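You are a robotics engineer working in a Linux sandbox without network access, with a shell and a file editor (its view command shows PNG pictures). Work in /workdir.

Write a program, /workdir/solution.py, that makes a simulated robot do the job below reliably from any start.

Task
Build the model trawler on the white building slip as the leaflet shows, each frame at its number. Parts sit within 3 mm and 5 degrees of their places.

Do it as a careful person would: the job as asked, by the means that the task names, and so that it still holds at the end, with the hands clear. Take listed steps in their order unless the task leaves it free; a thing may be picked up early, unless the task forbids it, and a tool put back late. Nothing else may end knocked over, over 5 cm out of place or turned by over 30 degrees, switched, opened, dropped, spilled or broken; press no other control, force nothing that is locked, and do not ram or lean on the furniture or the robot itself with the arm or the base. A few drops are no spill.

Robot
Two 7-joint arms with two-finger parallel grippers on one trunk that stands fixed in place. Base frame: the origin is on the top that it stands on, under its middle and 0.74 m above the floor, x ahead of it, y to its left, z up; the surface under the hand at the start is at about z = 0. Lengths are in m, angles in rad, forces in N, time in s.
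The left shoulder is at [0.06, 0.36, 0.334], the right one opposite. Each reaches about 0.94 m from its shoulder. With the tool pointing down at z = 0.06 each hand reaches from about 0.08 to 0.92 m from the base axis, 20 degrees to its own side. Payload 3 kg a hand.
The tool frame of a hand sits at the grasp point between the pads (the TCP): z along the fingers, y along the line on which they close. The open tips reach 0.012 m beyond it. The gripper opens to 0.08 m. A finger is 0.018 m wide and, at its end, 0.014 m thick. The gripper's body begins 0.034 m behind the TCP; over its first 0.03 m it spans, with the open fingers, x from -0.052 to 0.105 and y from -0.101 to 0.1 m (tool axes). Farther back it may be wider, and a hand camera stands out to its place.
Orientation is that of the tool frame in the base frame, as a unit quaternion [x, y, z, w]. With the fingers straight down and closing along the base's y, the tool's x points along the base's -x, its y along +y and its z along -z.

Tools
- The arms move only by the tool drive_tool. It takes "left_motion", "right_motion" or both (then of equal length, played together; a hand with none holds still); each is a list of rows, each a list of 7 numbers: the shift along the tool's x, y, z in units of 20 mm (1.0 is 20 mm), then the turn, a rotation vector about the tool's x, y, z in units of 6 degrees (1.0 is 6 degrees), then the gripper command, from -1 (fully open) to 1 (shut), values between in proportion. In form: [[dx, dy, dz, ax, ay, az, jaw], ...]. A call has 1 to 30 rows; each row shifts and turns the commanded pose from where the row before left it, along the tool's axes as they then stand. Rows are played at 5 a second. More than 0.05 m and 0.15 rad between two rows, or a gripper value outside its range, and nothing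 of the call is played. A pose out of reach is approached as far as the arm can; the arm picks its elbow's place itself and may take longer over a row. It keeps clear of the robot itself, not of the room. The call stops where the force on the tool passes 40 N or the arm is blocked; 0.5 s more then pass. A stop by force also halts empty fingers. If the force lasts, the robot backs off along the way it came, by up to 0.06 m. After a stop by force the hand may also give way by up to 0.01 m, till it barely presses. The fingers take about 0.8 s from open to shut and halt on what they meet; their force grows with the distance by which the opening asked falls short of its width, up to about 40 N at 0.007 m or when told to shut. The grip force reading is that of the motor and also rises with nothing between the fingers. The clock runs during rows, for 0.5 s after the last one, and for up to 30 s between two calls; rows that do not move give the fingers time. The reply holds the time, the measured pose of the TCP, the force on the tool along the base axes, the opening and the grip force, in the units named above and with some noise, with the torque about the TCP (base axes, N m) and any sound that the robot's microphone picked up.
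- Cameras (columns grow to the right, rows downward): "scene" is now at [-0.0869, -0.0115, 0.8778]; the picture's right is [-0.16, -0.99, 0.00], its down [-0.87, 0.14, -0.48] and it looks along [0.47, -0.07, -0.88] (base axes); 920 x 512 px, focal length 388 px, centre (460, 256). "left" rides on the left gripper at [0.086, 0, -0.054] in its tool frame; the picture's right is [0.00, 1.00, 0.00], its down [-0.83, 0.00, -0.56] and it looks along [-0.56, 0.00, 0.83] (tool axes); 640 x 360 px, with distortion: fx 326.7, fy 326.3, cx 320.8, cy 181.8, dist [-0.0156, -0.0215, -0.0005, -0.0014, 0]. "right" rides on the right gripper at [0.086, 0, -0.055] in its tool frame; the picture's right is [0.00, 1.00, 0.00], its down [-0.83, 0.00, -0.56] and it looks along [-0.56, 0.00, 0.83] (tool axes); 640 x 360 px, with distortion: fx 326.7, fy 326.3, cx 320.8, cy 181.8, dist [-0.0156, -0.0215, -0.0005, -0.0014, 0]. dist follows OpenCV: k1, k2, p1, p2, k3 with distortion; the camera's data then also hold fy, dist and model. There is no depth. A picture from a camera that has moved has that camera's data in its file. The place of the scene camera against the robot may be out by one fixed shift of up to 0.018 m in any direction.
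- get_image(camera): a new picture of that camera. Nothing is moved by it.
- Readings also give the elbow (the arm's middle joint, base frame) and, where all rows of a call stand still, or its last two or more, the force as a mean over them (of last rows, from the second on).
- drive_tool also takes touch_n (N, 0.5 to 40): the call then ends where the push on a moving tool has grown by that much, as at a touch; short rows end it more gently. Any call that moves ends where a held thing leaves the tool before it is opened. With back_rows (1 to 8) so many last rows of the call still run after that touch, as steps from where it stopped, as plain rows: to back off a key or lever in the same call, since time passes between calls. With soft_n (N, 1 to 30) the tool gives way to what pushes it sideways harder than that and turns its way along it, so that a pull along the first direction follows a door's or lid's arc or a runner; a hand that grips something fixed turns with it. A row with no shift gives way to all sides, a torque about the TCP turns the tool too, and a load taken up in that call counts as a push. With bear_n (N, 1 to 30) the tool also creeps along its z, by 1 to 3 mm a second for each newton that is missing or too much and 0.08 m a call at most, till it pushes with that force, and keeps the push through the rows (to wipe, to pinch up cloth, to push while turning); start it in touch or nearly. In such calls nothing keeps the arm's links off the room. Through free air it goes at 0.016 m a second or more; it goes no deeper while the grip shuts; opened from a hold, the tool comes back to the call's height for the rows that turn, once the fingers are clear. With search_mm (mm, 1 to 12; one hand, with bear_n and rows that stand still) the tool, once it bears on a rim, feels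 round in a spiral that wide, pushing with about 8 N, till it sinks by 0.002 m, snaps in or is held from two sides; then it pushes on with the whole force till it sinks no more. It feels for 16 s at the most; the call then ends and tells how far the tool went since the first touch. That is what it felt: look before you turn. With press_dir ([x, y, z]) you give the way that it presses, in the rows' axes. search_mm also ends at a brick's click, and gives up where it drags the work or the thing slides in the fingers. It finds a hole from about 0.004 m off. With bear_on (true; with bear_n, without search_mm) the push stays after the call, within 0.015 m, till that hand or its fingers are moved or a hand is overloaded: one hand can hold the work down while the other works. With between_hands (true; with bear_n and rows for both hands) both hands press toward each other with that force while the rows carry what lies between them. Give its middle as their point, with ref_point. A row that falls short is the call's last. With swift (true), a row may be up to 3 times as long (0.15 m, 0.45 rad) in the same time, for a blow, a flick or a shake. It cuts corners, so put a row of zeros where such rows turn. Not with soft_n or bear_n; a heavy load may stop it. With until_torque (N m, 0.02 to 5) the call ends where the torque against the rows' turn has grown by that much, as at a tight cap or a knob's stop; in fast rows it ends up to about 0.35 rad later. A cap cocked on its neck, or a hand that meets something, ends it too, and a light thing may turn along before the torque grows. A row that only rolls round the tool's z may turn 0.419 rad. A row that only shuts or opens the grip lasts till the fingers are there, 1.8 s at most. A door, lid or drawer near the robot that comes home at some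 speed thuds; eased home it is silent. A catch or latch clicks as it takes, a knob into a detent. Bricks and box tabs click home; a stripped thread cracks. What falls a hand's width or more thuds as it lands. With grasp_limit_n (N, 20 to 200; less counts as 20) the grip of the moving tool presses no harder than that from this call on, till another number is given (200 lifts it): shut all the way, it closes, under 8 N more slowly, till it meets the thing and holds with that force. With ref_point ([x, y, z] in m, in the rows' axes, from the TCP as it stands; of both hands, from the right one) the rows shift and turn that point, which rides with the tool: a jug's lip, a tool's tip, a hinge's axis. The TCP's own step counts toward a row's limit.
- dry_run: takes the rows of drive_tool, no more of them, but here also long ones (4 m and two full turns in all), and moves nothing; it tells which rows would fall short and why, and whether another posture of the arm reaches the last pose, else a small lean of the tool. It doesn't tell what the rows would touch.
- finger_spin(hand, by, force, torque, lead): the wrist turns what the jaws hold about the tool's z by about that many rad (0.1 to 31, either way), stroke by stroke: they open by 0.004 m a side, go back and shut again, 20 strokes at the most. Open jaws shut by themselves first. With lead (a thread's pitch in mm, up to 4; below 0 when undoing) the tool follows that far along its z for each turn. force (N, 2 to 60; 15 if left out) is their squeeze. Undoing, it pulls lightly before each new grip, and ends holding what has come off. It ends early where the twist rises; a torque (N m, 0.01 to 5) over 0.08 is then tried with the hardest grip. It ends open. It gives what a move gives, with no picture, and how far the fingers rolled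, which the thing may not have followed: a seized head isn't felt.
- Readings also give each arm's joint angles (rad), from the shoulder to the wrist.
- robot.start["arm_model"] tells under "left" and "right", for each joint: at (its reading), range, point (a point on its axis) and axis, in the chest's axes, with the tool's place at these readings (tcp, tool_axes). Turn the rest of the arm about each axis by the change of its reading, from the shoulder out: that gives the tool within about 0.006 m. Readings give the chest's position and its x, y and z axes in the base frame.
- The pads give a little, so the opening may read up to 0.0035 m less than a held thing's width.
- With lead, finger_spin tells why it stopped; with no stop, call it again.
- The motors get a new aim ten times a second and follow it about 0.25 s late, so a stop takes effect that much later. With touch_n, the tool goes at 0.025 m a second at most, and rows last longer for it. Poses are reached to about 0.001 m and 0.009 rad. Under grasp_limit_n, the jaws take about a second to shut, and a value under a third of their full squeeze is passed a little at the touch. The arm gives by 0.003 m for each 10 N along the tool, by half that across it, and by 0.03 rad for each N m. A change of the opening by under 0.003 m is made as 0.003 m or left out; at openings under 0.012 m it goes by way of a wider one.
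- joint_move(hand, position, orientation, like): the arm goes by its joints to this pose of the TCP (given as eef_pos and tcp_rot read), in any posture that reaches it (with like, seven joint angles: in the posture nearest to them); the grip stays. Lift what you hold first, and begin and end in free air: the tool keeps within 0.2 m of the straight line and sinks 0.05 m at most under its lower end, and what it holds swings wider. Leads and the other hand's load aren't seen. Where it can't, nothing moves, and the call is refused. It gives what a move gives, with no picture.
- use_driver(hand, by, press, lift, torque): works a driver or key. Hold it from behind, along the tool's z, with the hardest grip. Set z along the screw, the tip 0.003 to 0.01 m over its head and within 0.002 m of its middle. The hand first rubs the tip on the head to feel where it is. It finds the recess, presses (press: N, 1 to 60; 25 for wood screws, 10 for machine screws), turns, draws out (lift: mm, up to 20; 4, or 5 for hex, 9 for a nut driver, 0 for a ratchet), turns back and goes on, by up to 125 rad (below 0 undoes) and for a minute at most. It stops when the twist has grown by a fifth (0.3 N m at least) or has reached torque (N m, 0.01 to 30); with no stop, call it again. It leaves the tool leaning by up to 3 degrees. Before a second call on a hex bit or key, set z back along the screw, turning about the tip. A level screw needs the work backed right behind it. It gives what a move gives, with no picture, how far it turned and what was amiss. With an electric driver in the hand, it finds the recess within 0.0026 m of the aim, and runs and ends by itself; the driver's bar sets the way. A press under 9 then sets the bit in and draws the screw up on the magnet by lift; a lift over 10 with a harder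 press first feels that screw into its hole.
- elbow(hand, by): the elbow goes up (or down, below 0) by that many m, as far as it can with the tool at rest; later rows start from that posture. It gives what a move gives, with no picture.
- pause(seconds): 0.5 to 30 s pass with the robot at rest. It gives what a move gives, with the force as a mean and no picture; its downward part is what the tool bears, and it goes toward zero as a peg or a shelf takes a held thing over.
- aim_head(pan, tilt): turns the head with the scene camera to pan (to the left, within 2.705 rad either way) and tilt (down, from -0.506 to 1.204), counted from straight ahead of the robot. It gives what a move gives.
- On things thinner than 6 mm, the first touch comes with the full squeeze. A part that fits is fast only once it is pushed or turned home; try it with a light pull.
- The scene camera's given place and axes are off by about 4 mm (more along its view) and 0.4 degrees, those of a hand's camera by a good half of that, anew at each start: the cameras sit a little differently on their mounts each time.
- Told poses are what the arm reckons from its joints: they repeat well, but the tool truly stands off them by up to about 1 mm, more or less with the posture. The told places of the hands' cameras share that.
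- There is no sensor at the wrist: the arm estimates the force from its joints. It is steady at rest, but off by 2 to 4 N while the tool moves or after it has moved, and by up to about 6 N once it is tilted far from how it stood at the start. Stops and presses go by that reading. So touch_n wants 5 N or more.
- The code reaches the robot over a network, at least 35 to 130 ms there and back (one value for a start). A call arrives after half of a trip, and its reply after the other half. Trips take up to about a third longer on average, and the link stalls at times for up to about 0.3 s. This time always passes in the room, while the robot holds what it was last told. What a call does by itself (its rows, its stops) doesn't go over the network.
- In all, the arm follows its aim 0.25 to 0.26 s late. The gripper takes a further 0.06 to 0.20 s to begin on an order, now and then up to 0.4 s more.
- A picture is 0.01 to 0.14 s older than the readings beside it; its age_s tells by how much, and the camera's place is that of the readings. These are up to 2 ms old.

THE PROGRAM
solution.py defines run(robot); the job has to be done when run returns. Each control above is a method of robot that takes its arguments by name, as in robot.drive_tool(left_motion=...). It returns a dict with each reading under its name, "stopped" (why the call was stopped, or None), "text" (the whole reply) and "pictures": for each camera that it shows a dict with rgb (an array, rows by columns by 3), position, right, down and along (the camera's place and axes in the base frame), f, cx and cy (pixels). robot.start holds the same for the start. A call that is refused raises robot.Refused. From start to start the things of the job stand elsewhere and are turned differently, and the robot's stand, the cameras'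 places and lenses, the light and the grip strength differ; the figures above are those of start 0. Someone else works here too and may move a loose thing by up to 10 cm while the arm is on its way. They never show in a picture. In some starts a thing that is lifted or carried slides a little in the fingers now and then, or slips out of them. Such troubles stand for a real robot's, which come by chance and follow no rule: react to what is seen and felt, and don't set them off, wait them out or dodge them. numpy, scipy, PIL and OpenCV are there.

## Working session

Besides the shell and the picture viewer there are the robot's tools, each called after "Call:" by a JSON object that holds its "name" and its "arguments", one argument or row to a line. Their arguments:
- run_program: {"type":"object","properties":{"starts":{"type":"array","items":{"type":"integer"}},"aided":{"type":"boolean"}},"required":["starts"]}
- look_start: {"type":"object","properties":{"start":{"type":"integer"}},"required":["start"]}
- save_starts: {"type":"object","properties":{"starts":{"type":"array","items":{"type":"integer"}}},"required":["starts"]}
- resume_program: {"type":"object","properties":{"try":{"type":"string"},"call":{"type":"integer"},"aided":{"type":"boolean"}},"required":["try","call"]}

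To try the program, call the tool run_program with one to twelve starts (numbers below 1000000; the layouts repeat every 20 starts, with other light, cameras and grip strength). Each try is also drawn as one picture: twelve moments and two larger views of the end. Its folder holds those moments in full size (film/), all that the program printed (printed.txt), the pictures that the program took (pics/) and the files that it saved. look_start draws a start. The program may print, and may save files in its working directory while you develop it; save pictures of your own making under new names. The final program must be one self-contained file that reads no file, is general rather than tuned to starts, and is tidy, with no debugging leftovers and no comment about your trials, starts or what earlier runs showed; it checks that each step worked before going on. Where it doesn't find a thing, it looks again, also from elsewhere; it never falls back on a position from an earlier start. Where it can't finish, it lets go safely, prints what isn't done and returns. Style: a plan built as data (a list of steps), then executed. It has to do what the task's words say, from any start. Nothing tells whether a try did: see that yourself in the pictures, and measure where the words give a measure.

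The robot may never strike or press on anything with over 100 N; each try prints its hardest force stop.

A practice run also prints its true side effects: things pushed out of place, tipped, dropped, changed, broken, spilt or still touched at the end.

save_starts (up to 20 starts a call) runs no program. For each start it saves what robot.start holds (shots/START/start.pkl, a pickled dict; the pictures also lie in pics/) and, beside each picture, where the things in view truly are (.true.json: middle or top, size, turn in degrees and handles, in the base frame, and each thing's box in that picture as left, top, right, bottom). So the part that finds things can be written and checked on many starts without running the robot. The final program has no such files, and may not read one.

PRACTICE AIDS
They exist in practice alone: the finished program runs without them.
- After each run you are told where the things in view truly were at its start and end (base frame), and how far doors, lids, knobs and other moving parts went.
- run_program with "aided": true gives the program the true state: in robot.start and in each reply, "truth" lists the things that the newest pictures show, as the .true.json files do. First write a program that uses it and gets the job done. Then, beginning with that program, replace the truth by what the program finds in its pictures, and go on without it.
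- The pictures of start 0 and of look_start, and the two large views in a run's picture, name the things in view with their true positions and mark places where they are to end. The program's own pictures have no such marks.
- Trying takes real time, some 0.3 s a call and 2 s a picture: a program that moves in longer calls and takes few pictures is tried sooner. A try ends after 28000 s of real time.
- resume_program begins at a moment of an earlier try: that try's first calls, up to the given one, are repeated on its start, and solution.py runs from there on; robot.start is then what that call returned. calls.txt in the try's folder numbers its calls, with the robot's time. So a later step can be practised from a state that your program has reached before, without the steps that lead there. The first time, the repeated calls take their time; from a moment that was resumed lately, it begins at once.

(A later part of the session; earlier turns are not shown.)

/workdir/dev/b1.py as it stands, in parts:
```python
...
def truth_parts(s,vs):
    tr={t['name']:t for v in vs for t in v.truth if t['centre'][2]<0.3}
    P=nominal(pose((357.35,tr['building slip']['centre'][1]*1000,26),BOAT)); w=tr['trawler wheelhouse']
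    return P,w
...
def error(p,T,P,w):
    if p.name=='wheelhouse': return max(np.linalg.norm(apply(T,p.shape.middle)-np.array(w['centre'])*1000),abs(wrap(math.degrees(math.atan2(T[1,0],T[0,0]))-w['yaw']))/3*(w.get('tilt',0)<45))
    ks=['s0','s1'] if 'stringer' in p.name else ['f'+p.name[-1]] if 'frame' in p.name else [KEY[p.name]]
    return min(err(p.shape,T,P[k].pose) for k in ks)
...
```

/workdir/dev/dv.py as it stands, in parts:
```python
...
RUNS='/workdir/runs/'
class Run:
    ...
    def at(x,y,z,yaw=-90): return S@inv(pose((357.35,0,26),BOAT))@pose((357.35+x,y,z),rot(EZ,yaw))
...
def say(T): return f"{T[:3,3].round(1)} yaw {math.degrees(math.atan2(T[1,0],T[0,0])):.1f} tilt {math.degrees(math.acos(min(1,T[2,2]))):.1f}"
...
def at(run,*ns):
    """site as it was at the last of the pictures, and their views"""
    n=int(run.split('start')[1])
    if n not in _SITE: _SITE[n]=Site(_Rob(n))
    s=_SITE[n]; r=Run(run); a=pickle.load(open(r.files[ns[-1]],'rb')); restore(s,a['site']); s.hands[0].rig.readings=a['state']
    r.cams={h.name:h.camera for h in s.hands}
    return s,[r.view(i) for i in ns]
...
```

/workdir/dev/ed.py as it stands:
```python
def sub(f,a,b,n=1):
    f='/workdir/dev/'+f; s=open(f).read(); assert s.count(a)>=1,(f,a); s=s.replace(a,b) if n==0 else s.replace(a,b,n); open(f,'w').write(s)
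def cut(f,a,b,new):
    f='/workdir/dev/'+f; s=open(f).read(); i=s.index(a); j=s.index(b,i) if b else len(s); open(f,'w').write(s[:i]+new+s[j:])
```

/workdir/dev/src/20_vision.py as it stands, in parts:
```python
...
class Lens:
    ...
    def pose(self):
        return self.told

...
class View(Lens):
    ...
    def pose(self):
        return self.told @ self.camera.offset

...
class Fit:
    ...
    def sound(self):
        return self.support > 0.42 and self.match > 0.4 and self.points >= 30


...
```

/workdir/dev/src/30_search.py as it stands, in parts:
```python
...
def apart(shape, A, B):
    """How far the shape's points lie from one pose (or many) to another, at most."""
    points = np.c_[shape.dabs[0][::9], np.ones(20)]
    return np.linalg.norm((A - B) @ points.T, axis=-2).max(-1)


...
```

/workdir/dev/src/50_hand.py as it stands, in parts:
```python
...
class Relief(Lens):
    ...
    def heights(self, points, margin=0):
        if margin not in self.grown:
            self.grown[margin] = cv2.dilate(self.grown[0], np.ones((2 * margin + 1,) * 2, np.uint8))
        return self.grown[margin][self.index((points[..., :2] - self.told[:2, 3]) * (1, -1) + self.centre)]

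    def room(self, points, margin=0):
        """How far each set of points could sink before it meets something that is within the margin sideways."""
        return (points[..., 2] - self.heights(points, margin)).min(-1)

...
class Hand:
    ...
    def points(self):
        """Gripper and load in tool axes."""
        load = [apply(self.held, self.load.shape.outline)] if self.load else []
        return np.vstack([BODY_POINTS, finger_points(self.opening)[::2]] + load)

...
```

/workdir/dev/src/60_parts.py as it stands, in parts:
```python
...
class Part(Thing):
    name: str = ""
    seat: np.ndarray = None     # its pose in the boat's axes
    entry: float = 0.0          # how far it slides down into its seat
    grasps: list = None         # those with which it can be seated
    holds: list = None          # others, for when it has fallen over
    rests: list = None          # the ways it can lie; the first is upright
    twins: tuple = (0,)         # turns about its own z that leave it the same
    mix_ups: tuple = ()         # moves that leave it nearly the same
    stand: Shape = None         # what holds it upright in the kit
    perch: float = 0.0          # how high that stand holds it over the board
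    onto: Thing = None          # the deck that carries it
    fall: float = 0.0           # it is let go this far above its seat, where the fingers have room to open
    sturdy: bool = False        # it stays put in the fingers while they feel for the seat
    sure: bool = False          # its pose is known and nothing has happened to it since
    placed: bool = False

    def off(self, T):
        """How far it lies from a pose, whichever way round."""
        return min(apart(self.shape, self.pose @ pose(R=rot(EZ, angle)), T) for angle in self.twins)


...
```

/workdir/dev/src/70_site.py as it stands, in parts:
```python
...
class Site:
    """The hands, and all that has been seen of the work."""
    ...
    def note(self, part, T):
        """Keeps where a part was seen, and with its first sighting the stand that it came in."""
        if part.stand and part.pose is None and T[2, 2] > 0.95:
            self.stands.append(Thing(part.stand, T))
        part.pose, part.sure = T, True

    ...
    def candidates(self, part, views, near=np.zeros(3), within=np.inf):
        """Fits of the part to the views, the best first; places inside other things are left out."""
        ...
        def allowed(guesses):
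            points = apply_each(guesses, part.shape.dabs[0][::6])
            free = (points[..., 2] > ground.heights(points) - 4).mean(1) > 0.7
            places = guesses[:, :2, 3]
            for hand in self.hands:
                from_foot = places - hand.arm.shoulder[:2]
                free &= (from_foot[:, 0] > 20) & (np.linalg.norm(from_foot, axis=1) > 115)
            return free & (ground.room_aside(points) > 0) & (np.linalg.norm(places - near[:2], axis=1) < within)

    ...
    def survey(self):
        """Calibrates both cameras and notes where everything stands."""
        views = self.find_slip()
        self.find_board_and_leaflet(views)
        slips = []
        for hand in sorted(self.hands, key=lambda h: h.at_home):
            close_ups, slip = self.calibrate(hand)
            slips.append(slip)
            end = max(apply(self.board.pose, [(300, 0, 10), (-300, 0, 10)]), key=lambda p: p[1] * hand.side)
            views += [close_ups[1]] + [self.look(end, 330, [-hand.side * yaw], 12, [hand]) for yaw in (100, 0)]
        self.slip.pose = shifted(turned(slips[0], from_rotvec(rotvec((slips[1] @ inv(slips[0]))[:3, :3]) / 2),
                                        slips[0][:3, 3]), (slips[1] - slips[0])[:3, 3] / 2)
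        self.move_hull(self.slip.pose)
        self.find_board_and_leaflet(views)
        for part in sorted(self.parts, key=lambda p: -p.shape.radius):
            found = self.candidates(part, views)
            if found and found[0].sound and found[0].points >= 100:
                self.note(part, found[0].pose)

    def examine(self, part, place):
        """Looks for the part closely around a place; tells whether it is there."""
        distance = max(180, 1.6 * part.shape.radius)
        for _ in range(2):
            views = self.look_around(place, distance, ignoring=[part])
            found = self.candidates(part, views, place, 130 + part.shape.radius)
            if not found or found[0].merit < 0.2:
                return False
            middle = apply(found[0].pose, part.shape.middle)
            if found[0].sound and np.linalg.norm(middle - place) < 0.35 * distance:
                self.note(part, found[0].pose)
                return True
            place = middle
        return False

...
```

```bash
cd /workdir/dev; cat src/80_work.py src/90_plan.py debug.py; cat ed.py
```

```text
# ------------------------------------------------------- picking and placing

# Sideways offsets at which a part is offered to its seat, in rings around the aim.
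OFFERS = [(0, 0)] + [circle(0, 0, radius, count)[k] for radius, count in ((0.7, 6), (1.4, 10)) for k in range(count)]


def close_on(hand, part, grasp, opening):
    """Shuts the fingers on the part, which squares itself to them."""
    hand.grip(0)
    if not -4.5 < hand.opening - grasp.width < 2 or hand.opening < 2:
        hand.grip(opening)
        raise Trouble(f"the fingers did not close on the {part.name} as planned")
    miss = inv(hand.pose) @ part.pose @ grasp.tool
    squared = nudge(np.r_[miss[:3, 3], rotvec(miss[:3, :3])] * (1, 0, 1, 0, 1, 0))
    hand.hold(part, squared @ inv(grasp.tool), grasp.width)


def pick_up(site, part):
    """Lifts the part, after making sure from right above that it is still there."""
    try:
        hand, grasp, opening = plan_pick(site, part)
        points = np.vstack([BODY_POINTS, finger_points(opening), finger_points(hand.opening)])
        site.travel(hand, hovering(site, part.pose @ grasp.tool, points, 40))
    finally:
        part.sure = False
    hand.grip(opening)
    seen = fit_one(part.shape, part.pose, [hand.snap()], site.things(part), (2, 2, 0.3, 0.3, 0.3, 2))
    if not seen.sound or part.off(seen.pose) > 5:
        raise Trouble(f"the {part.name} is not where it was")
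    part.pose = seen.pose
    tool = part.pose @ grasp.tool
    if not hand.glide((shifted(tool, 25 * EZ), 5), (tool, 4), touch=7) and gap(hand.pose, tool)[0] > 2:
        raise Trouble(f"the fingers met something on their way to the {part.name}")
    if grasp.grounded:
        hand.glide((shifted(tool, -6 * EZ), 0.6), touch=5)
        hand.glide((shifted(hand.aim, 0.5 * EZ), 1))
    close_on(hand, part, grasp, opening)
    hand.glide((hovering(site, hand.aim, hand.points), 8))


def has_slid(site, hand, view):
    """Updates from the hand's own view how its load sits in the fingers; tells whether that has changed much."""
    part, scene = hand.load, site.things(hand.load)

    def tried(slide, spread):
        frame = hand.pose @ nudge(slide)
        result = fit([Thing(part.shape, frame @ hand.held)], [view], scene, frame, spread, (12, 5, 3))
        result.pose = result.pose @ hand.held
        return result

    kept = tried(np.zeros(6), (0.7, 1, 0.7, 0.2, 0.7, 0.2))
    slid = max((tried(np.array([0, 0, sunk, 0, turn, 0]), (3, 1, 3, 0.2, 4, 0.2))
                for sunk in (0, 6) for turn in either_way(0, 9, 20)), key=lambda f: f.merit)
    if slid.sound and slid.merit > kept.merit + 0.06 and part.off(slid.pose) > 3:
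        hand.hold(part, inv(hand.pose) @ slid.pose, hand.width)
        return True
    if kept.sound:
        hand.hold(part, shifted(hand.held, kept.change[1] * EY), hand.width)
    return False


def insert(site, hand):
    """Lowers the held part into its seat by feel; tells whether the hand got there."""
    part, axes = hand.load, site.hull[:3, :3]
    home = site.hull @ part.seat @ inv(hand.held)

    def above(height, x=0.0, y=0.0):
        return shifted(home, axes @ (x, y, height))

    def left_to_go():
        return (hand.pose - home)[:3, 3] @ axes[:, 2]

    def is_in():
        return left_to_go() < min(0.4 * part.entry, 8)

    hand.glide((above(part.entry + 5), 8))
    for k, (x, y) in enumerate(OFFERS[:3] if part.sturdy else OFFERS):
        if k:
            hand.glide((shifted(hand.aim, 2 * axes[:, 2]), 3), (above(min(left_to_go(), part.entry + 5) + 2, x, y), 3))
        hand.glide((above(-1.5, x, y), 3), touch=6)
        if part.sturdy and not is_in():
            hand.feel_around(1.5 + k, -axes[:, 2])
        if is_in():
            hand.hold(part, inv(shifted(home, max(left_to_go() - 1, 0) * axes[:, 2])) @ site.hull @ part.seat, hand.width)
            return True
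    return False


def let_go(site, hand, opening):
    """Stands the hull upright by the held part, opens the fingers and draws them away."""
    part = hand.load
    site.move_hull(site.hull @ pose(R=rot(EX, -site.lean)))
    tool = site.hull @ part.seat @ inv(hand.held)
    hand.glide((shifted(tool, 0.3 * EZ), 1.5), (shifted(tool, (0.3 + part.fall) * EZ), 3))
    hand.load, part.pose, part.placed = None, site.hull @ part.seat, True
    hand.grip(opening)
    hand.glide((hovering(site, hand.aim, hand.points, 35), 10))


def seat(site, hand):
    """Carries the held part to the hull, seats it and lets go."""
    part = hand.load
    for _ in range(3):
        opening = plan_put(site, hand)
        if not opening:
            raise Trouble(f"the {part.name} cannot be seated as it is held")
        site.travel(hand, hovering(site, site.hull @ part.seat @ inv(hand.held), hand.points))
        view = hand.snap()
        if has_slid(site, hand, view):
            continue
        site.measure_hull([view], part.onto)
        if insert(site, hand):
            if not has_slid(site, hand, hand.snap()) or part.off(site.hull @ part.seat) < 4:
                return let_go(site, hand, opening)
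        hand.glide((shifted(hand.aim, (part.entry + 3) * site.hull[:3, 2]), 5))
    set_down(site)
    raise Trouble(f"the {part.name} does not go into its seat")


def hand_over(site, giver):
    """Passes the held part to the other hand, which takes it so that it can be seated."""
    part, taker = giver.load, giver.other
    hold = Grasp(inv(giver.held), giver.width, 0)
    _, _, grasp, place = plan_handover(site, part, [hold], np.array([[0 if h is giver else np.inf] for h in site.hands]))
    site.travel(giver, place @ hold.tool)
    taker.grip(grasp.width + RELAY_SPARE)
    taker.travel(part.pose @ grasp.tool @ STAND_OFF, site.airspace())
    waiting = taker.aim
    try:
        views = [giver.snap(), taker.snap()]
        scene = site.things(part) + views[0].fingers
        seen = fit([part], views, scene, giver.pose, (2, 1, 2, 3, 5, 2), (16, 6, 3))
        if not seen.sound:
            raise Trouble(f"the {part.name} does not sit in the fingers as it should")
        giver.hold(part, inv(giver.pose) @ seen.pose @ giver.held, giver.width)
        tool = part.pose @ grasp.tool
        if not taker.glide((tool @ pose((0, 0, -45)), 5), (tool, 4), touch=9):
            raise Trouble(f"the fingers met something on their way to the {part.name}")
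        close_on(taker, part, grasp, grasp.width + RELAY_SPARE)
    except Trouble:
        taker.glide((waiting, 8))
        raise
    giver.load = None
    giver.grip(min(hold.width + 12, WIDE_OPEN))
    giver.glide((giver.aim @ STAND_OFF, 8))


def set_down(site):
    """Lays what a hand holds on a free spot of the board."""
    hand = site.holder
    if not hand:
        return
    part, relief = hand.load, site.relief()
    spots = apply(site.board.pose, [(x, y, 0) for x in range(-330, 331, 30) for y in range(-150, 151, 30)])
    R = np.array([rot(EZ, yaw) @ hand.pose[:3, :3] for yaw in (0, 90, -90)]).repeat(len(spots), 0)
    tools = poses(np.tile(spots, (3, 1)), R)
    tools[:, 2, 3] -= relief.room(apply_each(tools, hand.points), 25)
    starts = shifted(tools, rise_over(site.airspace(), tools, hand.points)[:, None] * EZ)
    costs = tools[:, 2, 3] + reach_cost(hand, relief, tools, starts, tools[:, 2, 3] < tools[:, 2, 3].min() + 15)
    site.travel(hand, starts[costs.argmin()])
    hand.glide((shifted(tools[costs.argmin()], -3 * EZ), 4), touch=6)
    hand.load, part.sure = None, False
    hand.grip(min(hand.width + 16, WIDE_OPEN))
    hand.rise_clear(site.airspace())


def is_seated(site, part, views):
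    site.measure_hull(views, part.onto)
    seen = fit_one(part.shape, part.pose, views, site.things(part), (1.5, 1.5, 1.5, 2, 2, 2))
    return seen.sound and part.off(seen.pose) < 2.5


def confirm(site, part):
    """Makes sure from two sides that the part sits in its place."""
    if not is_seated(site, part, site.look_around(apply(part.pose, part.shape.middle), 180, ignoring=site.built)):
        part.placed = part.sure = False
        raise Trouble(f"the {part.name} does not sit in its place")


def install(site, part):
    if not site.holder and not part.sure:
        site.locate(part)
        part.placed = part.off(site.hull @ part.seat) < 3
    if part.placed:
        return
    if not site.holder:
        pick_up(site, part)
    if not plan_put(site, site.holder):
        hand_over(site, site.holder)
    hand = site.holder
    seat(site, hand)
    if part.fall or not is_seated(site, part, [hand.snap()]):
        confirm(site, part)


# ---------------------------------------------------------------- the plan

@dataclass
class Step:
    title: str
    action: object
    arguments: tuple = ()
    tries: int = 3


def find_missing(site):
    for part in site.parts:
        if not part.sure:
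            site.locate(part)


def clear_hands(site):
    set_down(site)
    for hand in sorted(site.hands, key=lambda h: h.at_home):
        site.park(hand)


def make_plan(site):
    return ([Step("survey the table", Site.survey), Step("find all parts", find_missing)]
            + [Step(f"seat the {part.name}", install, (part,), 6) for part in site.parts])


def carry_out(site, step):
    for attempt in range(step.tries):
        try:
            if attempt and site.hull is not None and not site.holder:
                site.check_board()
            step.action(site, *step.arguments)
            return True
        except Trouble as trouble:
            print(f"{step.title}: {trouble}")
    return False


def run(robot):
    site = Site(robot)
    undone = list(itertools.dropwhile(lambda step: carry_out(site, step), make_plan(site)))
    carry_out(site, Step("take the hands away", clear_hands))
    print("Not done: " + "; ".join(step.title for step in undone) if undone else "The trawler is built.")


# ================= development hooks (not part of the final program)
import pickle as _pk, time as _tm, sys as _sys, traceback as _tb
np.set_printoptions(precision=2,suppress=True,linewidth=200)
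_D={'n':0,'calls':0,'log':None,'site':None,'truth':[],'quiet':0,'t':0}
def _log(*a):
    if _D['log'] is None: _D['log']=open('log.txt','w')
    print(f"#{_D['calls']} t{_D['t']:.0f}",*a,file=_D['log'],flush=True)
def _say(T): return f"{T[:3,3].round(1)} yaw {math.degrees(math.atan2(T[1,0],T[0,0])):.1f} tilt {math.degrees(math.acos(min(1,abs(T[2,2])))):.1f}"
def _fs(f): return f"s{f.support:.2f} m{f.match:.2f} n{f.points}"
def _wrap(owner,name,after=None,before=None):
    f=owner[name] if isinstance(owner,dict) else getattr(owner,name)
    def g(*a,**k):
        if before: before(*a,**k)
        r=f(*a,**k)
        if after: after(r,*a,**k)
        return r
    if isinstance(owner,dict): owner[name]=g
    else: setattr(owner,name,g)
_G=globals()
def _name(shape):
    s=_D['site']
    return next((getattr(t,'name',n) for t,n in [(s.board,'board'),(s.slip,'slip'),(s.leaflet,'leaflet')]+[(p,'') for p in s.parts] if t.shape is shape),'?')
def _state(s):
    return dict(poses=[t.pose for t in (s.board,s.leaflet,s.slip)],hull=s.hull,parts=[{k:v for k,v in vars(p).items() if k in('pose','sure','placed')} for p in s.parts],
        stands=[(next(i for i,p in enumerate(s.parts) if p.stand is t.shape),t.pose) for t in s.stands],
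        hands=[dict(offset=h.camera.offset,casts=h.camera.casts[:6],aim=h.aim,asked=h.asked,load=s.parts.index(h.load) if h.load else None,held=h.held,width=h.width) for h in s.hands])
def _restore(s,d):
    for t,T in zip((s.board,s.leaflet,s.slip),d['poses']): t.pose=T
    s.hull=d['hull']; s.stands=[Thing(s.parts[i].stand,T) for i,T in d['stands']]
    for p,v in zip(s.parts,d['parts']): vars(p).update(v)
    for h,v in zip(s.hands,d['hands']):
        h.camera.offset,h.camera.casts,h.aim,h.asked,h.held,h.width=v['offset'],list(v['casts']),v['aim'],v['asked'],v['held'],v['width']; h.load=None if v['load'] is None else s.parts[v['load']]
def _snap(self):
    a=self.rig.robot.get_image(camera=self.name); _D['calls']+=1; _D['truth']=a.get('truth',[])
    why=[f.name for f in _tb.extract_stack()[:-1] if f.name not in('g','look','look_around','<listcomp>')][-1]
    p=dict(a['pictures'][self.name]); p['png']=cv2.imencode('.png',np.asarray(p.pop('rgb'),np.uint8))[1]
    _pk.dump(dict(pictures={self.name:p},truth=_D['truth'],state={k:v for k,v in self.rig.readings.items() if k not in('pictures','truth')},site=_state(_D['site']),call=_D['calls']),open(f"{_D['n']:03d}_{self.name}_{why}.pkl",'wb'))
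    _log('SNAP',_D['n'],self.name,why,_truths()); _D['n']+=1
    return View(a['pictures'][self.name],self.camera,self.pose,self.opening)
def _truths():
    p=_D.get('part'); out=''
    if p is None or p.pose is None: return out
    for q in dict.fromkeys([p,_D['site'].parts[0]]):
        c=apply(q.pose,q.shape.middle); ts=[t for t in _D['truth'] if q.name.split()[0 if 'frame' in q.name or 'deck' in q.name else -1] in t['name']]
        if ts:
            t=min(ts,key=lambda t:np.linalg.norm(np.array(t['centre'])*1000-c)); out+=f" TRUE {q.name} d{(np.array(t['centre'])*1000-c).round(1)} yaw {t.get('yaw')} tilt {t.get('tilt',0)}"
    return out
def _called(r,rig,control,**k): _D['calls']+=1; _D['t']=rig.readings['time_s']; _D['last']=control[0]+('T' if 'touch_n' in k else 'S' if 'search_mm' in k else '')
def _arr(h,goal,stopped,may): _log(' ',_D['last'],h.name[0],goal[:3,3].round(1),'err',(h.pose-goal)[:3,3].round(1),rotvec((h.pose@inv(goal))[:3,:3]).round(1),'F',h.reading('contact_force'),f'w{h.opening:.1f}',(stopped or '')[20:70])
def _fit(r,things,views,scene,frame,*a,**k):
    if not _D['quiet']: _log('  FIT',_name(things[0].shape) if len(things)==1 else 'hull',_fs(r),'d',r.change,_say(r.pose))
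def _q(*a,**k): _D['quiet']=1; _D['t0']=_tm.process_time()
def _ident(r,shape,*a,**k): _D['quiet']=0; _log('IDENT',_name(shape),f"{_tm.process_time()-_D['t0']:.1f}s",' | '.join(_fs(f)+' '+_say(f.pose) for f in r[:3]))
def _step(site,step):
    _D['part']=step.arguments[0] if step.arguments and isinstance(step.arguments[0],Part) else None
    _log('=== STEP',step.title); _pk.dump(_state(site),open(f"state_{_D['calls']:03d}.pk",'wb'))
def _tr(self,*a): Exception.__init__(self,*a); _log('!!TROUBLE',*a)
def _hook():
    Hand.snap=_snap; Trouble.__init__=_tr
    _wrap(Rig,'call',_called); _wrap(Hand,'_arrived',before=_arr); _wrap(_G,'fit',_fit); _wrap(_G,'identify',_ident,_q); _wrap(_G,'carry_out',before=_step)
    _wrap(Hand,'grip',lambda r,h,*a:_log('  grip',a,f'{h.opening:.1f}',h.reading('grip_force'),'F',h.reading('contact_force')))
    _wrap(Site,'__init__',lambda r,s,*a:_D.update(site=s))
    _wrap(_G,'calibrate',lambda r,c,*a:_log('CAL',c.offset[:3,3],_say(r[0]),r[1]))
    _gs=lambda g:f"at {g.tool[:3,3]} x {g.tool[:3,0]} z {g.tool[:3,2]} cost {g.cost:.2f}"
    _wrap(_G,'plan_pick',lambda m,s,p:_log('PLAN',p.name,_say(p.pose),m[0].name,_gs(m[1]),'open',m[2]))
    _wrap(_G,'plan_handover',lambda m,*a:_log('RELAY',m[0].name,_gs(m[2]),m[3][:3].ravel()))
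    for n in ('insert','is_seated','has_slid','plan_put'): _wrap(_G,n,lambda r,*a,n=n,**k:_log(n.upper(),r))
    for n in ('hand_over','set_down','let_go'): _wrap(_G,n,before=lambda *a,n=n,**k:_log('>>',n))
def sub(f,a,b,n=1):
    f='/workdir/dev/'+f; s=open(f).read(); assert s.count(a)>=1,(f,a); s=s.replace(a,b) if n==0 else s.replace(a,b,n); open(f,'w').write(s)
def cut(f,a,b,new):
    f='/workdir/dev/'+f; s=open(f).read(); i=s.index(a); j=s.index(b,i) if b else len(s); open(f,'w').write(s[:i]+new+s[j:])
```

```bash
cd /workdir/dev; cat b2.py; echo ------; cat b1.py; echo ------; cat dv.py; echo -----; cat fake.py; echo ----; cat lg.py
```

```text
"""worst true figures and best false figures over surveys"""
from b1 import *
T={};Fa={}
for run in sorted(r for pat in sys.argv[1].split(',') for r in glob.glob(RUNS+pat)):
    run=run.split('/')[-1]; s,vs=at(run,*range(14)); P,w=truth_parts(s,vs[:13]); vs=[vs[i] for i in (0,2,5,6,8,11,12)]
    for p in s.parts: p.pose=None
    s.stands=[]
    for p in sorted(s.parts,key=lambda p:-p.shape.radius):
        F=s.candidates(p,vs); e=error(p,F[0].pose,P,w) if F else 999
        if F and F[0].sound: s.note(p,F[0].pose)
        if e>2.5 or not F[0].sound: print(run,p.name,'BAD',round(e,1),F and (round(F[0].support,2),round(F[0].match,2),F[0].points,say(F[0].pose)),flush=True)
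        else: T.setdefault(p.name,[]).append((F[0].support,F[0].match,e))
    for p in s.parts:
        if p.name in('frame 7','frame 2','frame 5','mast','wheelhouse','port stringer'):
            for f in s.candidates(replace(p),vs[:3])[:1]:
                if f.merit>0.25 and f.points>=30: print('   false',run,p.name,f"s{f.support:.2f} m{f.match:.2f} n{f.points} g{gain(Thing(p.shape,f.pose),vs[:3],s.things()):.1f}",say(f.pose),flush=True)
for k,v in T.items(): v=np.array(v); print(k,'min s,m',v.min(0)[:2],'max e',v.max(0)[2].round(1))
------
"""survey benchmark on recorded pictures: b1.py pattern [part]"""
from dv import *
import dv
def truth_parts(s,vs):
    tr={t['name']:t for v in vs for t in v.truth if t['centre'][2]<0.3}
    P=nominal(pose((357.35,tr['building slip']['centre'][1]*1000,26),BOAT)); w=tr['trawler wheelhouse']
    return P,w
KEY={'keel':'keel','aft deck':'aft','fore deck':'fore','mast':'mast'}
def error(p,T,P,w):
    if p.name=='wheelhouse': return max(np.linalg.norm(apply(T,p.shape.middle)-np.array(w['centre'])*1000),abs(wrap(math.degrees(math.atan2(T[1,0],T[0,0]))-w['yaw']))/3*(w.get('tilt',0)<45))
    ks=['s0','s1'] if 'stringer' in p.name else ['f'+p.name[-1]] if 'frame' in p.name else [KEY[p.name]]
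    return min(err(p.shape,T,P[k].pose) for k in ks)
if __name__=='__main__':
  for run in sorted(r for pat in sys.argv[1].split(',') for r in glob.glob(RUNS+pat)):
    run=run.split('/')[-1]; s,vs=at(run,*range(14)); P,w=truth_parts(s,vs[:13]); vs=[vs[i] for i in (0,2,5,6,8,11,12)]; out=[]; t=time.time()
    only=[p for p in s.parts if len(sys.argv)<3 or any(k in p.name for k in sys.argv[2:])]
    for p in only: p.pose=None
    s.stands=[x for x in s.stands if min([np.linalg.norm(x.pose[:3,3]-p.pose[:3,3]) for p in s.parts if p.pose is not None],default=99)<5]
    for p in sorted(only,key=lambda p:-p.shape.radius):
        F=s.candidates(p,vs)
        out.append(p.name[0]+p.name[-1]+':'+' '.join(f"{'*' if error(p,f.pose,P,w)>4 else ''}(s{f.support:.2f} m{f.match:.2f} n{f.points} g{gain(Thing(p.shape,f.pose),vs,s.things(p)):.1f} e{error(p,f.pose,P,w):.1f})" for k,f in enumerate(F) if k==0 or error(p,f.pose,P,w)>25 and f.merit>0.3))
        if F and F[0].sound: s.note(p,F[0].pose)
    print(run,'leaf',s.leaflet.pose[:3,3].round() if s.leaflet.pose is not None else None,' '.join(out),f'{time.time()-t:.0f}s',flush=True)
------
"""dev helpers: load the sources, recorded pictures, overlays"""
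import glob,pickle,time,os,sys
for f in sorted(glob.glob('/workdir/dev/src/*.py')): exec(compile(open(f).read(),f,'exec'))
from PIL import Image,ImageDraw
from scipy.spatial import cKDTree
np.set_printoptions(precision=2,suppress=True,linewidth=170)
RUNS='/workdir/runs/'
class Run:
    def __init__(s,name,cams=None):
        s.name=name; s.files=sorted(glob.glob(RUNS+name+'/[0-9]*.pkl')); s.cams=cams or {'left':Camera(),'right':Camera()}; s.cache={}
    def find(s,pat): return [i for i,f in enumerate(s.files) if pat in os.path.basename(f)]
    def view(s,i):
        if isinstance(i,str): i=s.find(i)[0]
        if i not in s.cache:
            a=pickle.load(open(s.files[i],'rb')); h=list(a['pictures'])[0]; st=a['state']
            if 'png' in a['pictures'][h]: a['pictures'][h]['rgb']=cv2.imdecode(a['pictures'][h]['png'],1)
            v=View(a['pictures'][h],s.cams[h],pose(np.array(st[h+'_eef_pos'])*1000,Rotation.from_quat(st[h+'_tcp_rot']).as_matrix()),st[h+'_width']*1000)
            v.name=os.path.basename(s.files[i])[:-4]; v.hand=h; v.truth=a.get('truth',[]); v.state=st; v.site=a.get('site'); v.call=a.get('call'); s.cache[i]=v
        return s.cache[i]
def overlay(v,things,scene=(),scale=3,crop=True,pad=25,gamma=0.7,size=None):
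    L=v.render(list(scene)+list(things)); pts=np.concatenate([v.pixels(v.edge_points(t,L)[0]) for t in things])
    lo,hi=np.array([0,0]),v.size
    if crop is True and len(pts): lo=np.maximum(pts.min(0)-pad,0).astype(int); hi=np.minimum(pts.max(0)+pad,v.size).astype(int)
    elif crop is not True and crop: lo,hi=np.array(crop[:2]),np.array(crop[2:])
    if size: scale=min(size[0]/(hi-lo)[0],size[1]/(hi-lo)[1])
    im=((v.rgb[lo[1]:hi[1],lo[0]:hi[0]]/255)**gamma*255).astype(np.uint8)
    I=Image.fromarray(im).resize(tuple(((hi-lo)*scale).astype(int)),Image.BICUBIC); d=ImageDraw.Draw(I)
    for x,y in (pts-lo+0.5)*scale: d.ellipse([x-0.9,y-0.9,x+0.9,y+0.9],fill=(255,0,255))
    I=I.rotate(180); ImageDraw.Draw(I).text((2,2),getattr(v,'name',''),fill=(255,255,0)); return I
def stack(ims,out='/workdir/dev/a.png',cols=2):
    rows=[ims[i:i+cols] for i in range(0,len(ims),cols)]
    W=Image.new('RGB',(max(sum(i.width for i in r) for r in rows),sum(max(i.height for i in r) for r in rows))); y=0
    for r in rows:
        x=0
        for i in r: W.paste(i,(x,y)); x+=i.width
        y+=max(i.height for i in r)
    W.save(out)
BOAT=rot(EZ,-90)
YCS={'start0':0,'start1':0,'start2':100,'start3':100,'start5':100,'start7':100,'start9':100,'start13':-100,'start15':-50}
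def calib(r,say=False):
    yc=r.yc=YCS[r.name.split('_')[1]]; r.slip={}; f='/workdir/dev/cal_'+r.name+'.pk'
    for h in r.cams:
        vs=[r.view(i) for i in (r.find(h+'_over')+r.find(h+'_cal'))[:8]]
        if os.path.exists(f) and not say: r.cams[h].offset,r.slip[h]=pickle.load(open(f,'rb'))[h]; continue
        t=time.time(); r.slip[h],s=calibrate(r.cams[h],vs,Thing(slip_shape(),pose((357,yc,26),BOAT)),[])
        o=r.cams[h].offset; print(r.name,h,o[:3,3],np.radians(rotvec(o[:3,:3]))*1000,'slip',r.slip[h][:3,3],rotvec(r.slip[h][:3,:3]@BOAT.T),round(s,2),r.cams[h].cast,round(time.time()-t,1))
    pickle.dump({h:(r.cams[h].offset,r.slip[h]) for h in r.cams},open(f,'wb'))
    r.cache.clear(); return r

def nominal(S):
    """parts at their start places, from the slip pose S"""
    def at(x,y,z,yaw=-90): return S@inv(pose((357.35,0,26),BOAT))@pose((357.35+x,y,z),rot(EZ,yaw))
    P={'slip':Thing(slip_shape(),S),'keel':Thing(keel_shape(),at(-88,0,70))}
    for k,(x,y) in {1:(0,260),2:(-60,-280),3:(120,260),4:(60,-280),5:(-60,260),6:(0,-280),7:(60,260)}.items(): P['f%d'%k]=Thing(frame_shape(k-1),at(x,y,60,0))
    P['s0']=Thing(stringer_shape(),at(-140,-145,20)); P['s1']=Thing(stringer_shape(),at(-140,125,20))
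    P['aft']=Thing(aft_deck_shape(),at(118,73.8,10)); P['fore']=Thing(fore_deck_shape(),at(118,-79.7,10)); P['mast']=Thing(mast_shape(),at(130,-325,72))
    return P
def others(P,*n): return [t for k,t in P.items() if k not in n]
def edge_cost(v,things,under):
    L=v.render(things,under)
    p,a,pa,pb=(np.concatenate(x) for x in zip(*(v.edge_points(t,L) for t in things)))
    if len(p)<3: return np.zeros(0)
    sl,sc=v.profiles(v.pixels(p),a,pa,pb,4)
    pk=np.pad((sl[:,1:-1]>=sl[:,:-2])&(sl[:,1:-1]>sl[:,2:]),((0,0),(1,1))); pl=np.arange(sl.shape[1])/2-4
    k=np.clip((sc*pk/(1+(pl/1.5)**2)).argmax(1),1,len(pl)-2); r=np.arange(len(k))
    f=pl[k]+np.clip((sl[r,k+1]-sl[r,k-1])/(4*(2*sl[r,k]-sl[r,k-1]-sl[r,k+1])+1e-9),-.3,.3)
    return np.minimum(1,3*sc[r,k])*pk[r,k]/(1+(f/1.0)**2)
def tune(make,x,cases,steps=(1,0.5,0.25),spread=(1.5,1.5,0.3,0.2,0.2,1.5),free=None):
    """cases: [pose, views, scene]"""
    x=dict(x); U=[[v.render(c[2]) for v in c[1]] for c in cases]
    def val(x):
        s=make(**x); return np.concatenate([edge_cost(v,[Thing(s,c[0])],u) for c,us in zip(cases,U) for v,u in zip(c[1],us)]).mean()
    for st in steps:
        if spread:
            for c in cases: c[0]=fit([Thing(make(**x),c[0])],c[1],c[2],c[0],spread,(5,3)).pose
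        b=val(x)
        for k in free or x:
            for d in (st,-st):
                ok=False
                while True:
                    y=dict(x); y[k]+=d; c=val(y)
                    if c>b+2e-4: x,b,ok=y,c,True
                    else: break
                if ok: break
        print(round(b,3),x)
    return x
ALL=['004_start0','006_start3','007_start1','009_start2','009_start5','009_start7','009_start9','009_start13','009_start15']
def stands(P):
    return {'st_'+k:Thing({'k':KEEL_STAND,'f':FRAME_STAND,'s':STRINGER_STAND,'m':MAST_STAND}[k[0]],t.pose) for k,t in P.items() if k not in('slip','aft','fore','wh')}
import json
def true_wh(n):
    t=[t for c in('scene','right','left') for t in json.load(open(f'/workdir/shots/{n%20}/pics/000_{c}.true.json'))['things'] if 'wheelhouse' in t['name']]
    return t[0] if t else None
def say(T): return f"{T[:3,3].round(1)} yaw {math.degrees(math.atan2(T[1,0],T[0,0])):.1f} tilt {math.degrees(math.acos(min(1,T[2,2]))):.1f}"
def err(shape,A,B): return cKDTree(apply(A,shape.table[0])).query(apply(B,shape.table[0]))[0].max()
class _Rob:
    def __init__(s,n): s.start=pickle.load(open(f'/workdir/shots/{n%20}/start.pkl','rb'))
def restore(s,d):
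    for t,T in zip((s.board,s.leaflet,s.slip),d['poses']): t.pose=T
    s.hull=d['hull']; s.stands=[Thing(s.parts[i].stand,T) for i,T in d['stands']]
    for p,v in zip(s.parts,d['parts']): vars(p).update(v)
    for h,v in zip(s.hands,d['hands']):
        h.camera.offset,h.camera.casts,h.aim,h.asked,h.held,h.width=v['offset'],list(v['casts']),v['aim'],v['asked'],v['held'],v['width']; h.load=None if v['load'] is None else s.parts[v['load']]
_SITE={}
def at(run,*ns):
    """site as it was at the last of the pictures, and their views"""
    n=int(run.split('start')[1])
    if n not in _SITE: _SITE[n]=Site(_Rob(n))
    s=_SITE[n]; r=Run(run); a=pickle.load(open(r.files[ns[-1]],'rb')); restore(s,a['site']); s.hands[0].rig.readings=a['state']
    r.cams={h.name:h.camera for h in s.hands}
    return s,[r.view(i) for i in ns]
def part(s,name): return next(p for p in s.parts if name in p.name)
def raw(v): 
    I=Image.fromarray(((v.rgb/255)**0.8*255).astype(np.uint8)).rotate(180); ImageDraw.Draw(I).text((2,2),v.name,fill=(255,255,0)); return I
-----
"""kinematic stand-in for the robot: pictures are drawn from the models; checks code paths and planning only"""
from dv import *
exec(open('/workdir/dev/debug.py').read().replace("_G=globals()","import dv; _G=vars(dv)"))
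class Fake:
    class Refused(Exception): pass
    def __init__(s,n,tweak=None):
        st=s.start=pickle.load(open(f'/workdir/shots/{n}/start.pkl','rb')); s.st={k:v for k,v in st.items() if k!='pictures'}
        tr={t['name']:t for c in('scene','right','left') for t in json.load(open(f'/workdir/shots/{n}/pics/000_{c}.true.json'))['things'] if t['centre'][2]<0.3}
        yc=tr['building slip']['centre'][1]*1000; P=nominal(pose((357.35,yc,26),BOAT)); w=tr['trawler wheelhouse']
        R=rot(EZ,w['yaw'])@rot(EY,-w['tilt']); P['wh']=Thing(wheelhouse_shape(),pose(np.array(w['centre'])*1000-2*R[:,2],R))
        s.P=P; s.fixed=list(stands(P).values())+[Thing(board_shape(),shifted(P['slip'].pose,(0,-10,-16))),Thing(leaflet_shape(),pose((tr['leaflet']['centre'][0]*1000-96,tr['leaflet']['centre'][1]*1000,0),rot(EY,28)))]
        if tweak: tweak(P)
        s.arm={h:Arm(st['arm_model'][h],pose((0,0,334.1))) for h in('left','right')}; s.held={}
        s.T={h:pose(np.array(st[h+'_eef_pos'])*1000,Rotation.from_quat(st[h+'_tcp_rot']).as_matrix()) for h in s.arm}
        c=[np.mean(p[:2],0).tolist()+[(p[3]+2*p[4])/3] for p in PAINTS.values()]+[[0,0,-0.45]]; c=np.array(c); l=np.c_[c[:,0],0*c[:,0],c[:,1]]
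        s.col=220*np.exp(l-l.mean(1,keepdims=True)+c[:,2:])
    def _set(s,h,T,q):
        s.T[h]=T; s.st=dict(s.st); s.st.update({h+'_eef_pos':T[:3,3]/1000,h+'_tcp_rot':Rotation.from_matrix(T[:3,:3]).as_quat(),h+'_joint angles':q,'stopped':None})
        if h in s.held: s.held[h][0].pose=T@s.held[h][1]
        return s.st
    def joint_move(s,hand,position,orientation,like):
        s.st['time_s']+=0.8+np.abs(np.array(like)-s.st[hand+'_joint angles']).max()/0.75
        return s._set(hand,pose(np.array(position)*1000,Rotation.from_quat(orientation).as_matrix()),like)
    def pause(s,seconds): return s.st
    def drive_tool(s,**k):
        h='left' if 'left_motion' in k else 'right'; T=s.T[h]; rows=k[h+'_motion']; assert len(rows)<=30; s.st['time_s']+=0.5+0.2*len(rows)
        for r in rows: assert np.linalg.norm(r[:3])<2.5 and np.linalg.norm(r[3:6])<1.43 and abs(r[6])<=1; T=T@nudge(np.array(r[:6])*[20,20,20,6,6,6])
        w=(1-r[6])*40
        if w==0 and h not in s.held:
            for t in s.P.values():
                p=apply(inv(T)@t.pose,np.vstack([(lambda g:g[lies_on(g,c,n)])(grid_over(c,n,900)) for c,n,_ in t.shape.faces if np.linalg.norm(area_vector(c))>1])) if np.linalg.norm(t.pose[:3,3]-T[:3,3])<t.shape.radius+30 else np.zeros((0,3))
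                p=p[(abs(p[:,0])<9)&(abs(p[:,2]-3)<9)&(abs(p[:,1])<s.st[h+'_width']*500)]
                if len(p): s.held[h]=(t,inv(T)@t.pose,np.ptp(p[:,1]))
        if w>0 and h in s.held:
            t=s.held.pop(h)[0]
            if t in (s.P['s0'],s.P['s1']) and 80<t.pose[2,3]<95: t.pose[2,3]=81
        s.st[h+'_width']=(s.held[h][2] if h in s.held else w)/1000
        q,c=s.arm[h].solve(T,np.array(s.st[h+'_joint angles']))
        if not np.isfinite(c[0]): print('ROWS OUT OF REACH',h,T[:3,3])
        return s._set(h,T,q[0])
    def get_image(s,camera):
        C=s.T[camera]@pose(LENS_PLACE,np.c_[EY,np.cross(LENS_AXIS,EY),LENS_AXIS]); L=Lens(C,(980.,980.),(961,541),(1920,1080))
        L.fingers=[Thing(FINGER,s.T[h]@pose(R=rot(EZ,t))@pose((0,s.st[h+'_width']*500,0))) for t in(0,180) for h in s.T]
        th=list(s.P.values())+s.fixed; n,p,f=L.render(th); N=np.vstack([EZ]+[t.shape.table[2]@t.pose[:3,:3].T for t in L.fingers+th])
        p[f==0]=PAINT_NO['white']; rgb=np.float32(s.col)[p]*np.float32(0.8+N@[0.1,0.06,0.25])[f][...,None]
        rgb=cv2.GaussianBlur(cv2.resize(rgb,(640,360),interpolation=cv2.INTER_AREA),(0,0),0.7)+RNG.normal(size=(360,640,1))
        return {'pictures':{camera:dict(rgb=rgb.clip(0,255).astype(np.uint8),position=C[:3,3]/1000,right=C[:3,0],down=C[:3,1],along=C[:3,2],f=980/3,cx=320,cy=180)}}
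if __name__=='__main__':
    n=int(sys.argv[1]); d=f'/tmp/fake{n}'; os.system(f'rm -rf {d}; mkdir {d}'); os.chdir(d); _hook(); F=Fake(n); t=time.time(); dv.run(F); print(time.time()-t,F.st['time_s'])
----
"""compact digest of a run's log: lg.py run [step-substring]"""
import sys,re,glob
sq=lambda s:re.sub(r'\s+',' ',s).replace('[ ','[').replace(' ]',']')
def r1(s): return '['+' '.join(f'{float(x):.1f}' for x in s.split())+']'
def digest(run):
    L=open(f'{run}/log.txt').read().split('\n'); why=''; out=[]; fits=[]; n=0
    for l in L:
        l=sq(l); m=re.match(r'#(\d+) t(\d+) (.*)',l)
        if not m: continue
        c,t,x=m.groups()
        if x.startswith('=== STEP'): out.append(f'\n#{c} {x[9:].replace("seat the ","")}:')
        elif x.startswith('SNAP'): why=x.split()[3]; n=x.split()[1]; fits=[]
        elif x.startswith('PLAN '): out.append(re.search(r'(left|right)',x).group(1)[0].upper())
        elif x.startswith('FIT'):
            m=re.match(r'FIT (.*) s(\S+) m(\S+) n(\d+) d \[(.*?)\]',x); fits.append((float(m.group(2)),float(m.group(3)),r1(m.group(5))))
            if why=='pick_up' and (fits[-1][0]<0.55 or fits[-1][1]<0.55) or m.group(1)=='hull' and (fits[-1][0]<0.48 or fits[-1][1]<0.45): out.append(f'{m.group(1)[:4]}?{n}{fits[-1][:2]}')
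        elif x.startswith('HAS_SLID'):
            mer=lambda f:f[0]*f[1]**.5; b=max(fits[1:],key=mer)
            if 'True' in x or mer(fits[0])<0.42: out.append(f"{'SLID' if 'True' in x else 'weak'}{n}({mer(fits[0]):.2f}>{mer(b):.2f} #{fits.index(b)} {b[2]})")
        elif re.match('d[TS] ',x) and (why!='pick_up' or 'force' in x):
            m=re.search(r'err \[(.*?)\]',x)
            if x[1]=='S': out.append('S')
            elif out[-1]!='S': out.append('T%.0f'%(float(m.group(1).split()[2])-1.5))
            else: out[-1]='S.'
        elif x.startswith('!!'): out.append(f'!!#{c}/{n}'+x[9:])
        elif x.startswith('>>') and 'let_go' not in x: out.append(x.replace(' ',''))
        elif x.startswith('IS_SEATED') and ('False' in x or fits[-1][0]<0.48): out.append(f"{'UNSEATED' if 'False' in x else 'seated?'}{n}{fits[-1]}")
        elif x.endswith('False') or x.endswith('None'): out.append(x.split()[0]+'=no')
    return ' '.join(out)+f' t={t}'
if __name__=='__main__':
    for run in sorted(glob.glob(f'/workdir/runs/{sys.argv[1]}'+('*' if '_' not in sys.argv[1] else ''))):
        rows=digest(run).split('\n')
        if len(sys.argv)<3: rows=[r for r in rows if not re.fullmatch(r'(#\d+ [^:]*:( [LR] T-?\d+( S\.)?)? ?)?',r)]
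        print('==',run.split('/')[-1]); print('\n'.join(rows))
```

```bash
cd /workdir/dev; export OMP_NUM_THREADS=1 OPENBLAS_NUM_THREADS=1; ls ../runs; diff src_old1/30_search.py src/30_search.py | head -60
cat > b3.py <<'EOF'
"""survey benchmark using Site.take_stock"""
from b1 import *
T={}
runs=sorted(r for pat in sys.argv[1].split(',') for r in glob.glob(RUNS+pat))
if len(sys.argv)>2: runs=runs[int(sys.argv[2])::2]
for run in runs:
    run=run.split('/')[-1]; s,vs=at(run,*range(14)); P,w=truth_parts(s,vs[:13]); vs=[vs[i] for i in (0,2,5,6,8,11,12)]
    for p in s.parts: p.pose=None; p.sure=False
    s.stands=[]; t=time.time(); s.take_stock(vs); out=[]
    for p in s.parts:
        e=error(p,p.pose,P,w) if p.pose is not None else 999
        if e>2.5 or not p.sure: out.append(f"{p.name} {'sure' if p.sure else 'open'} e{e:.1f} {say(p.pose) if p.pose is not None else [round(error(p,g,P,w)) for g in getattr(p,'leads',[])]}")
    print(run,f'{time.time()-t:.0f}s',' | '.join(out),flush=True)
EOF
```

```text
002_start1
003_start0
004_start0
005_start0
006_start3
007_start1
008_start1
009_start13
009_start15
009_start2
009_start5
009_start7
009_start9
010_start5
011_start1
011_start13
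011_start16
011_start5
012_start0
013_start0
013_start13
013_start15
013_start16
013_start17
013_start2
013_start3
013_start4
2a3,22
> def discord(view, layers, bare):
>     """How badly each pixel agrees with a rendering; `bare` is that figure where the rendering shows nothing."""
>     _, paints, faces = layers
>     known = np.where(paints == UNKNOWN, 0, np.take_along_axis(view.misfit, paints[None].astype(np.intp), 0)[0])
>     return np.where(faces > 0, known, bare).astype(np.float32)
> 
> 
> def gain(thing, views, scene):
>     """How much better the pixels that the thing covers are explained with it than without it."""
>     total, count = 0.0, 1
>     for view in views:
>         without = view.render(scene)
>         layers = view.render([thing], without)
>         covered = layers[2] > without[2].max()
>         before, after = (np.minimum(discord(view, x, view.misfit[PAINT_NO["white"]]), 5) for x in (without, layers))
>         total += (before - after)[covered].sum()
>         count += covered.sum()
>     return total / count
> 
> 
8,15c28,34
<         self.nearness, paints, faces = view.render(scene)
<         misfit = view.misfit
<         known = np.where(paints == UNKNOWN, 0, np.take_along_axis(misfit, paints[None].astype(np.intp), 0)[0])
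<         bare = np.minimum(misfit[PAINT_NO["white" if scene else "mat"]], misfit[PAINT_NO["black"]] + 1)
<         self.paints, self.layer = np.unique(shape.dabs[2], return_inverse=True)
<         gains = np.clip((np.where(faces > 0, known, bare).astype(np.float32) - misfit[self.paints]) / 3, -1, 1)
<         self.sharp = np.minimum(gains, np.maximum(1.3 - misfit[self.paints].astype(np.float32) / 3, -1))
<         self.gains = self.sharp
---
>         layers = view.render(scene)
>         self.nearness = layers[0]
>         paints, self.layer = np.unique(shape.dabs[2], return_inverse=True)
>         misfit = view.misfit[paints].astype(np.float32)
>         table_or_robot = np.minimum(view.misfit[PAINT_NO["white" if scene else "mat"]], view.misfit[PAINT_NO["black"]] + 1)
>         gains = np.clip((discord(view, layers, table_or_robot) - misfit) / 3, -1, 1)
>         self.gains = self.sharp = np.minimum(gains, np.maximum(1.3 - misfit / 3, -1))
18c37,38
<         self.gains = np.array([cv2.GaussianBlur(g, (0, 0), px) for g in self.sharp])
---
>         self.gains = np.array([cv2.GaussianBlur((g + cv2.dilate(g, np.ones((1 + 2 * round(px),) * 2))) / 2, (0, 0), px)
>                                for g in self.sharp])
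91c111
< def search(shape, views, scene, rests, floors, allowed=None):
---
> def search(shape, views, scene, rests, floors, allowed, hints):
98,100c118,119
<     guesses = np.concatenate(seeds + [np.zeros((0, 4, 4))])
<     if allowed:
<         guesses = guesses[allowed(guesses[:, :3, 3])]
---
>     guesses = np.concatenate(seeds + [np.reshape(hints, (-1, 4, 4))])
>     guesses = guesses[allowed(guesses)]
106c125
<         return sum(e.score(guesses) for e in evidence) - 0.02 * sunk
---
>         return sum(e.score(guesses) for e in evidence) - 0.02 * sunk - 9.0 * ~allowed(guesses)
137c156,160
< def identify(shape, views, scene, rests, floors, allowed=None):
```

```bash
cd /workdir/dev; export OMP_NUM_THREADS=1 OPENBLAS_NUM_THREADS=1
python3 - <<'EOF'
from ed import *
sub('src/20_vision.py','self.support > 0.42 and self.match > 0.4 and','self.support > 0.42 and self.match > 0.48 and')
sub('src/70_site.py','''            free = (points[..., 2] > ground.heights(points) - 4).mean(1) > 0.7
''','''            free = ((points[..., 2] > ground.heights(points) - 4).mean(1) > 0.7) & (ground.room(points, 8) < 28)
''')
cut('src/70_site.py','''        for part in sorted(self.parts, key=lambda p: -p.shape.radius):''','''    def examine(''','''        self.take_stock(views)

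    def take_stock(self, views):
        """Notes the parts that the views show clearly; each one found helps to tell the others apart."""
        for part in 2 * sorted(self.parts, key=lambda p: ("deck" not in p.name, -p.shape.radius)):
            if not part.sure:
                found = self.candidates(part, views)
                part.leads = [f.pose for f in found[:2] if f.merit > 0.25]
                if found and found[0].sound and found[0].points >= 100 and found[0].pose[2, 2] > 0.9:
                    self.note(part, found[0].pose)

''')
sub('src/60_parts.py','''    sure: bool = False ''','''    leads: tuple = ()           # poses at which it may have been glimpsed
    sure: bool = False ''')
EOF
(python3 b3.py '011*,013*' 0 > /tmp/o0 2>&1 &) ; python3 b3.py '011*,013*' 1 > /tmp/o1 2>&1; sleep 20; cat /tmp/o0 /tmp/o1
```

```text
011_start1 35s 
011_start16 36s 
013_start0 35s 
013_start15 34s frame 4 sure e3.6 [ 417.5 -331.7   60.8] yaw 179.7 tilt 1.9 | mast open e999.0 [2, 2]
013_start17 34s port stringer sure e5.4 [215.8 -46.3  15.1] yaw -89.7 tilt 0.0
013_start3 34s starboard stringer sure e5.8 [215.3 -46.2  15.1] yaw -89.6 tilt 0.0 | wheelhouse open e999.0 [0]
011_start13 34s 
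011_start5 35s frame 7 open e999.0 [2, 1]
013_start13 34s frame 3 sure e2.8 [478.7 160.3  58.1] yaw 0.7 tilt 0.1 | port stringer sure e5.7 [ 215.7 -245.8   15.1] yaw -89.3 tilt 0.0 | mast open e999.0 [1, 11]
013_start16 33s frame 3 sure e3.3 [477.  307.6  58. ] yaw 179.4 tilt 0.1 | frame 4 sure e4.5 [ 416.6 -230.1   62.5] yaw -0.9 tilt 1.8 | frame 7 sure e2.6 [416.3 308.3  59.9] yaw -177.8 tilt 0.0 | wheelhouse sure e4.3 [ 533.3 -281.9   30.6] yaw -114.8 tilt 0.8 | mast sure e5.4 [ 484.4 -274.8   76.4] yaw -120.4 tilt 0.3
013_start2 35s starboard stringer open e999.0 [6, 11]
013_start4 33s 
```

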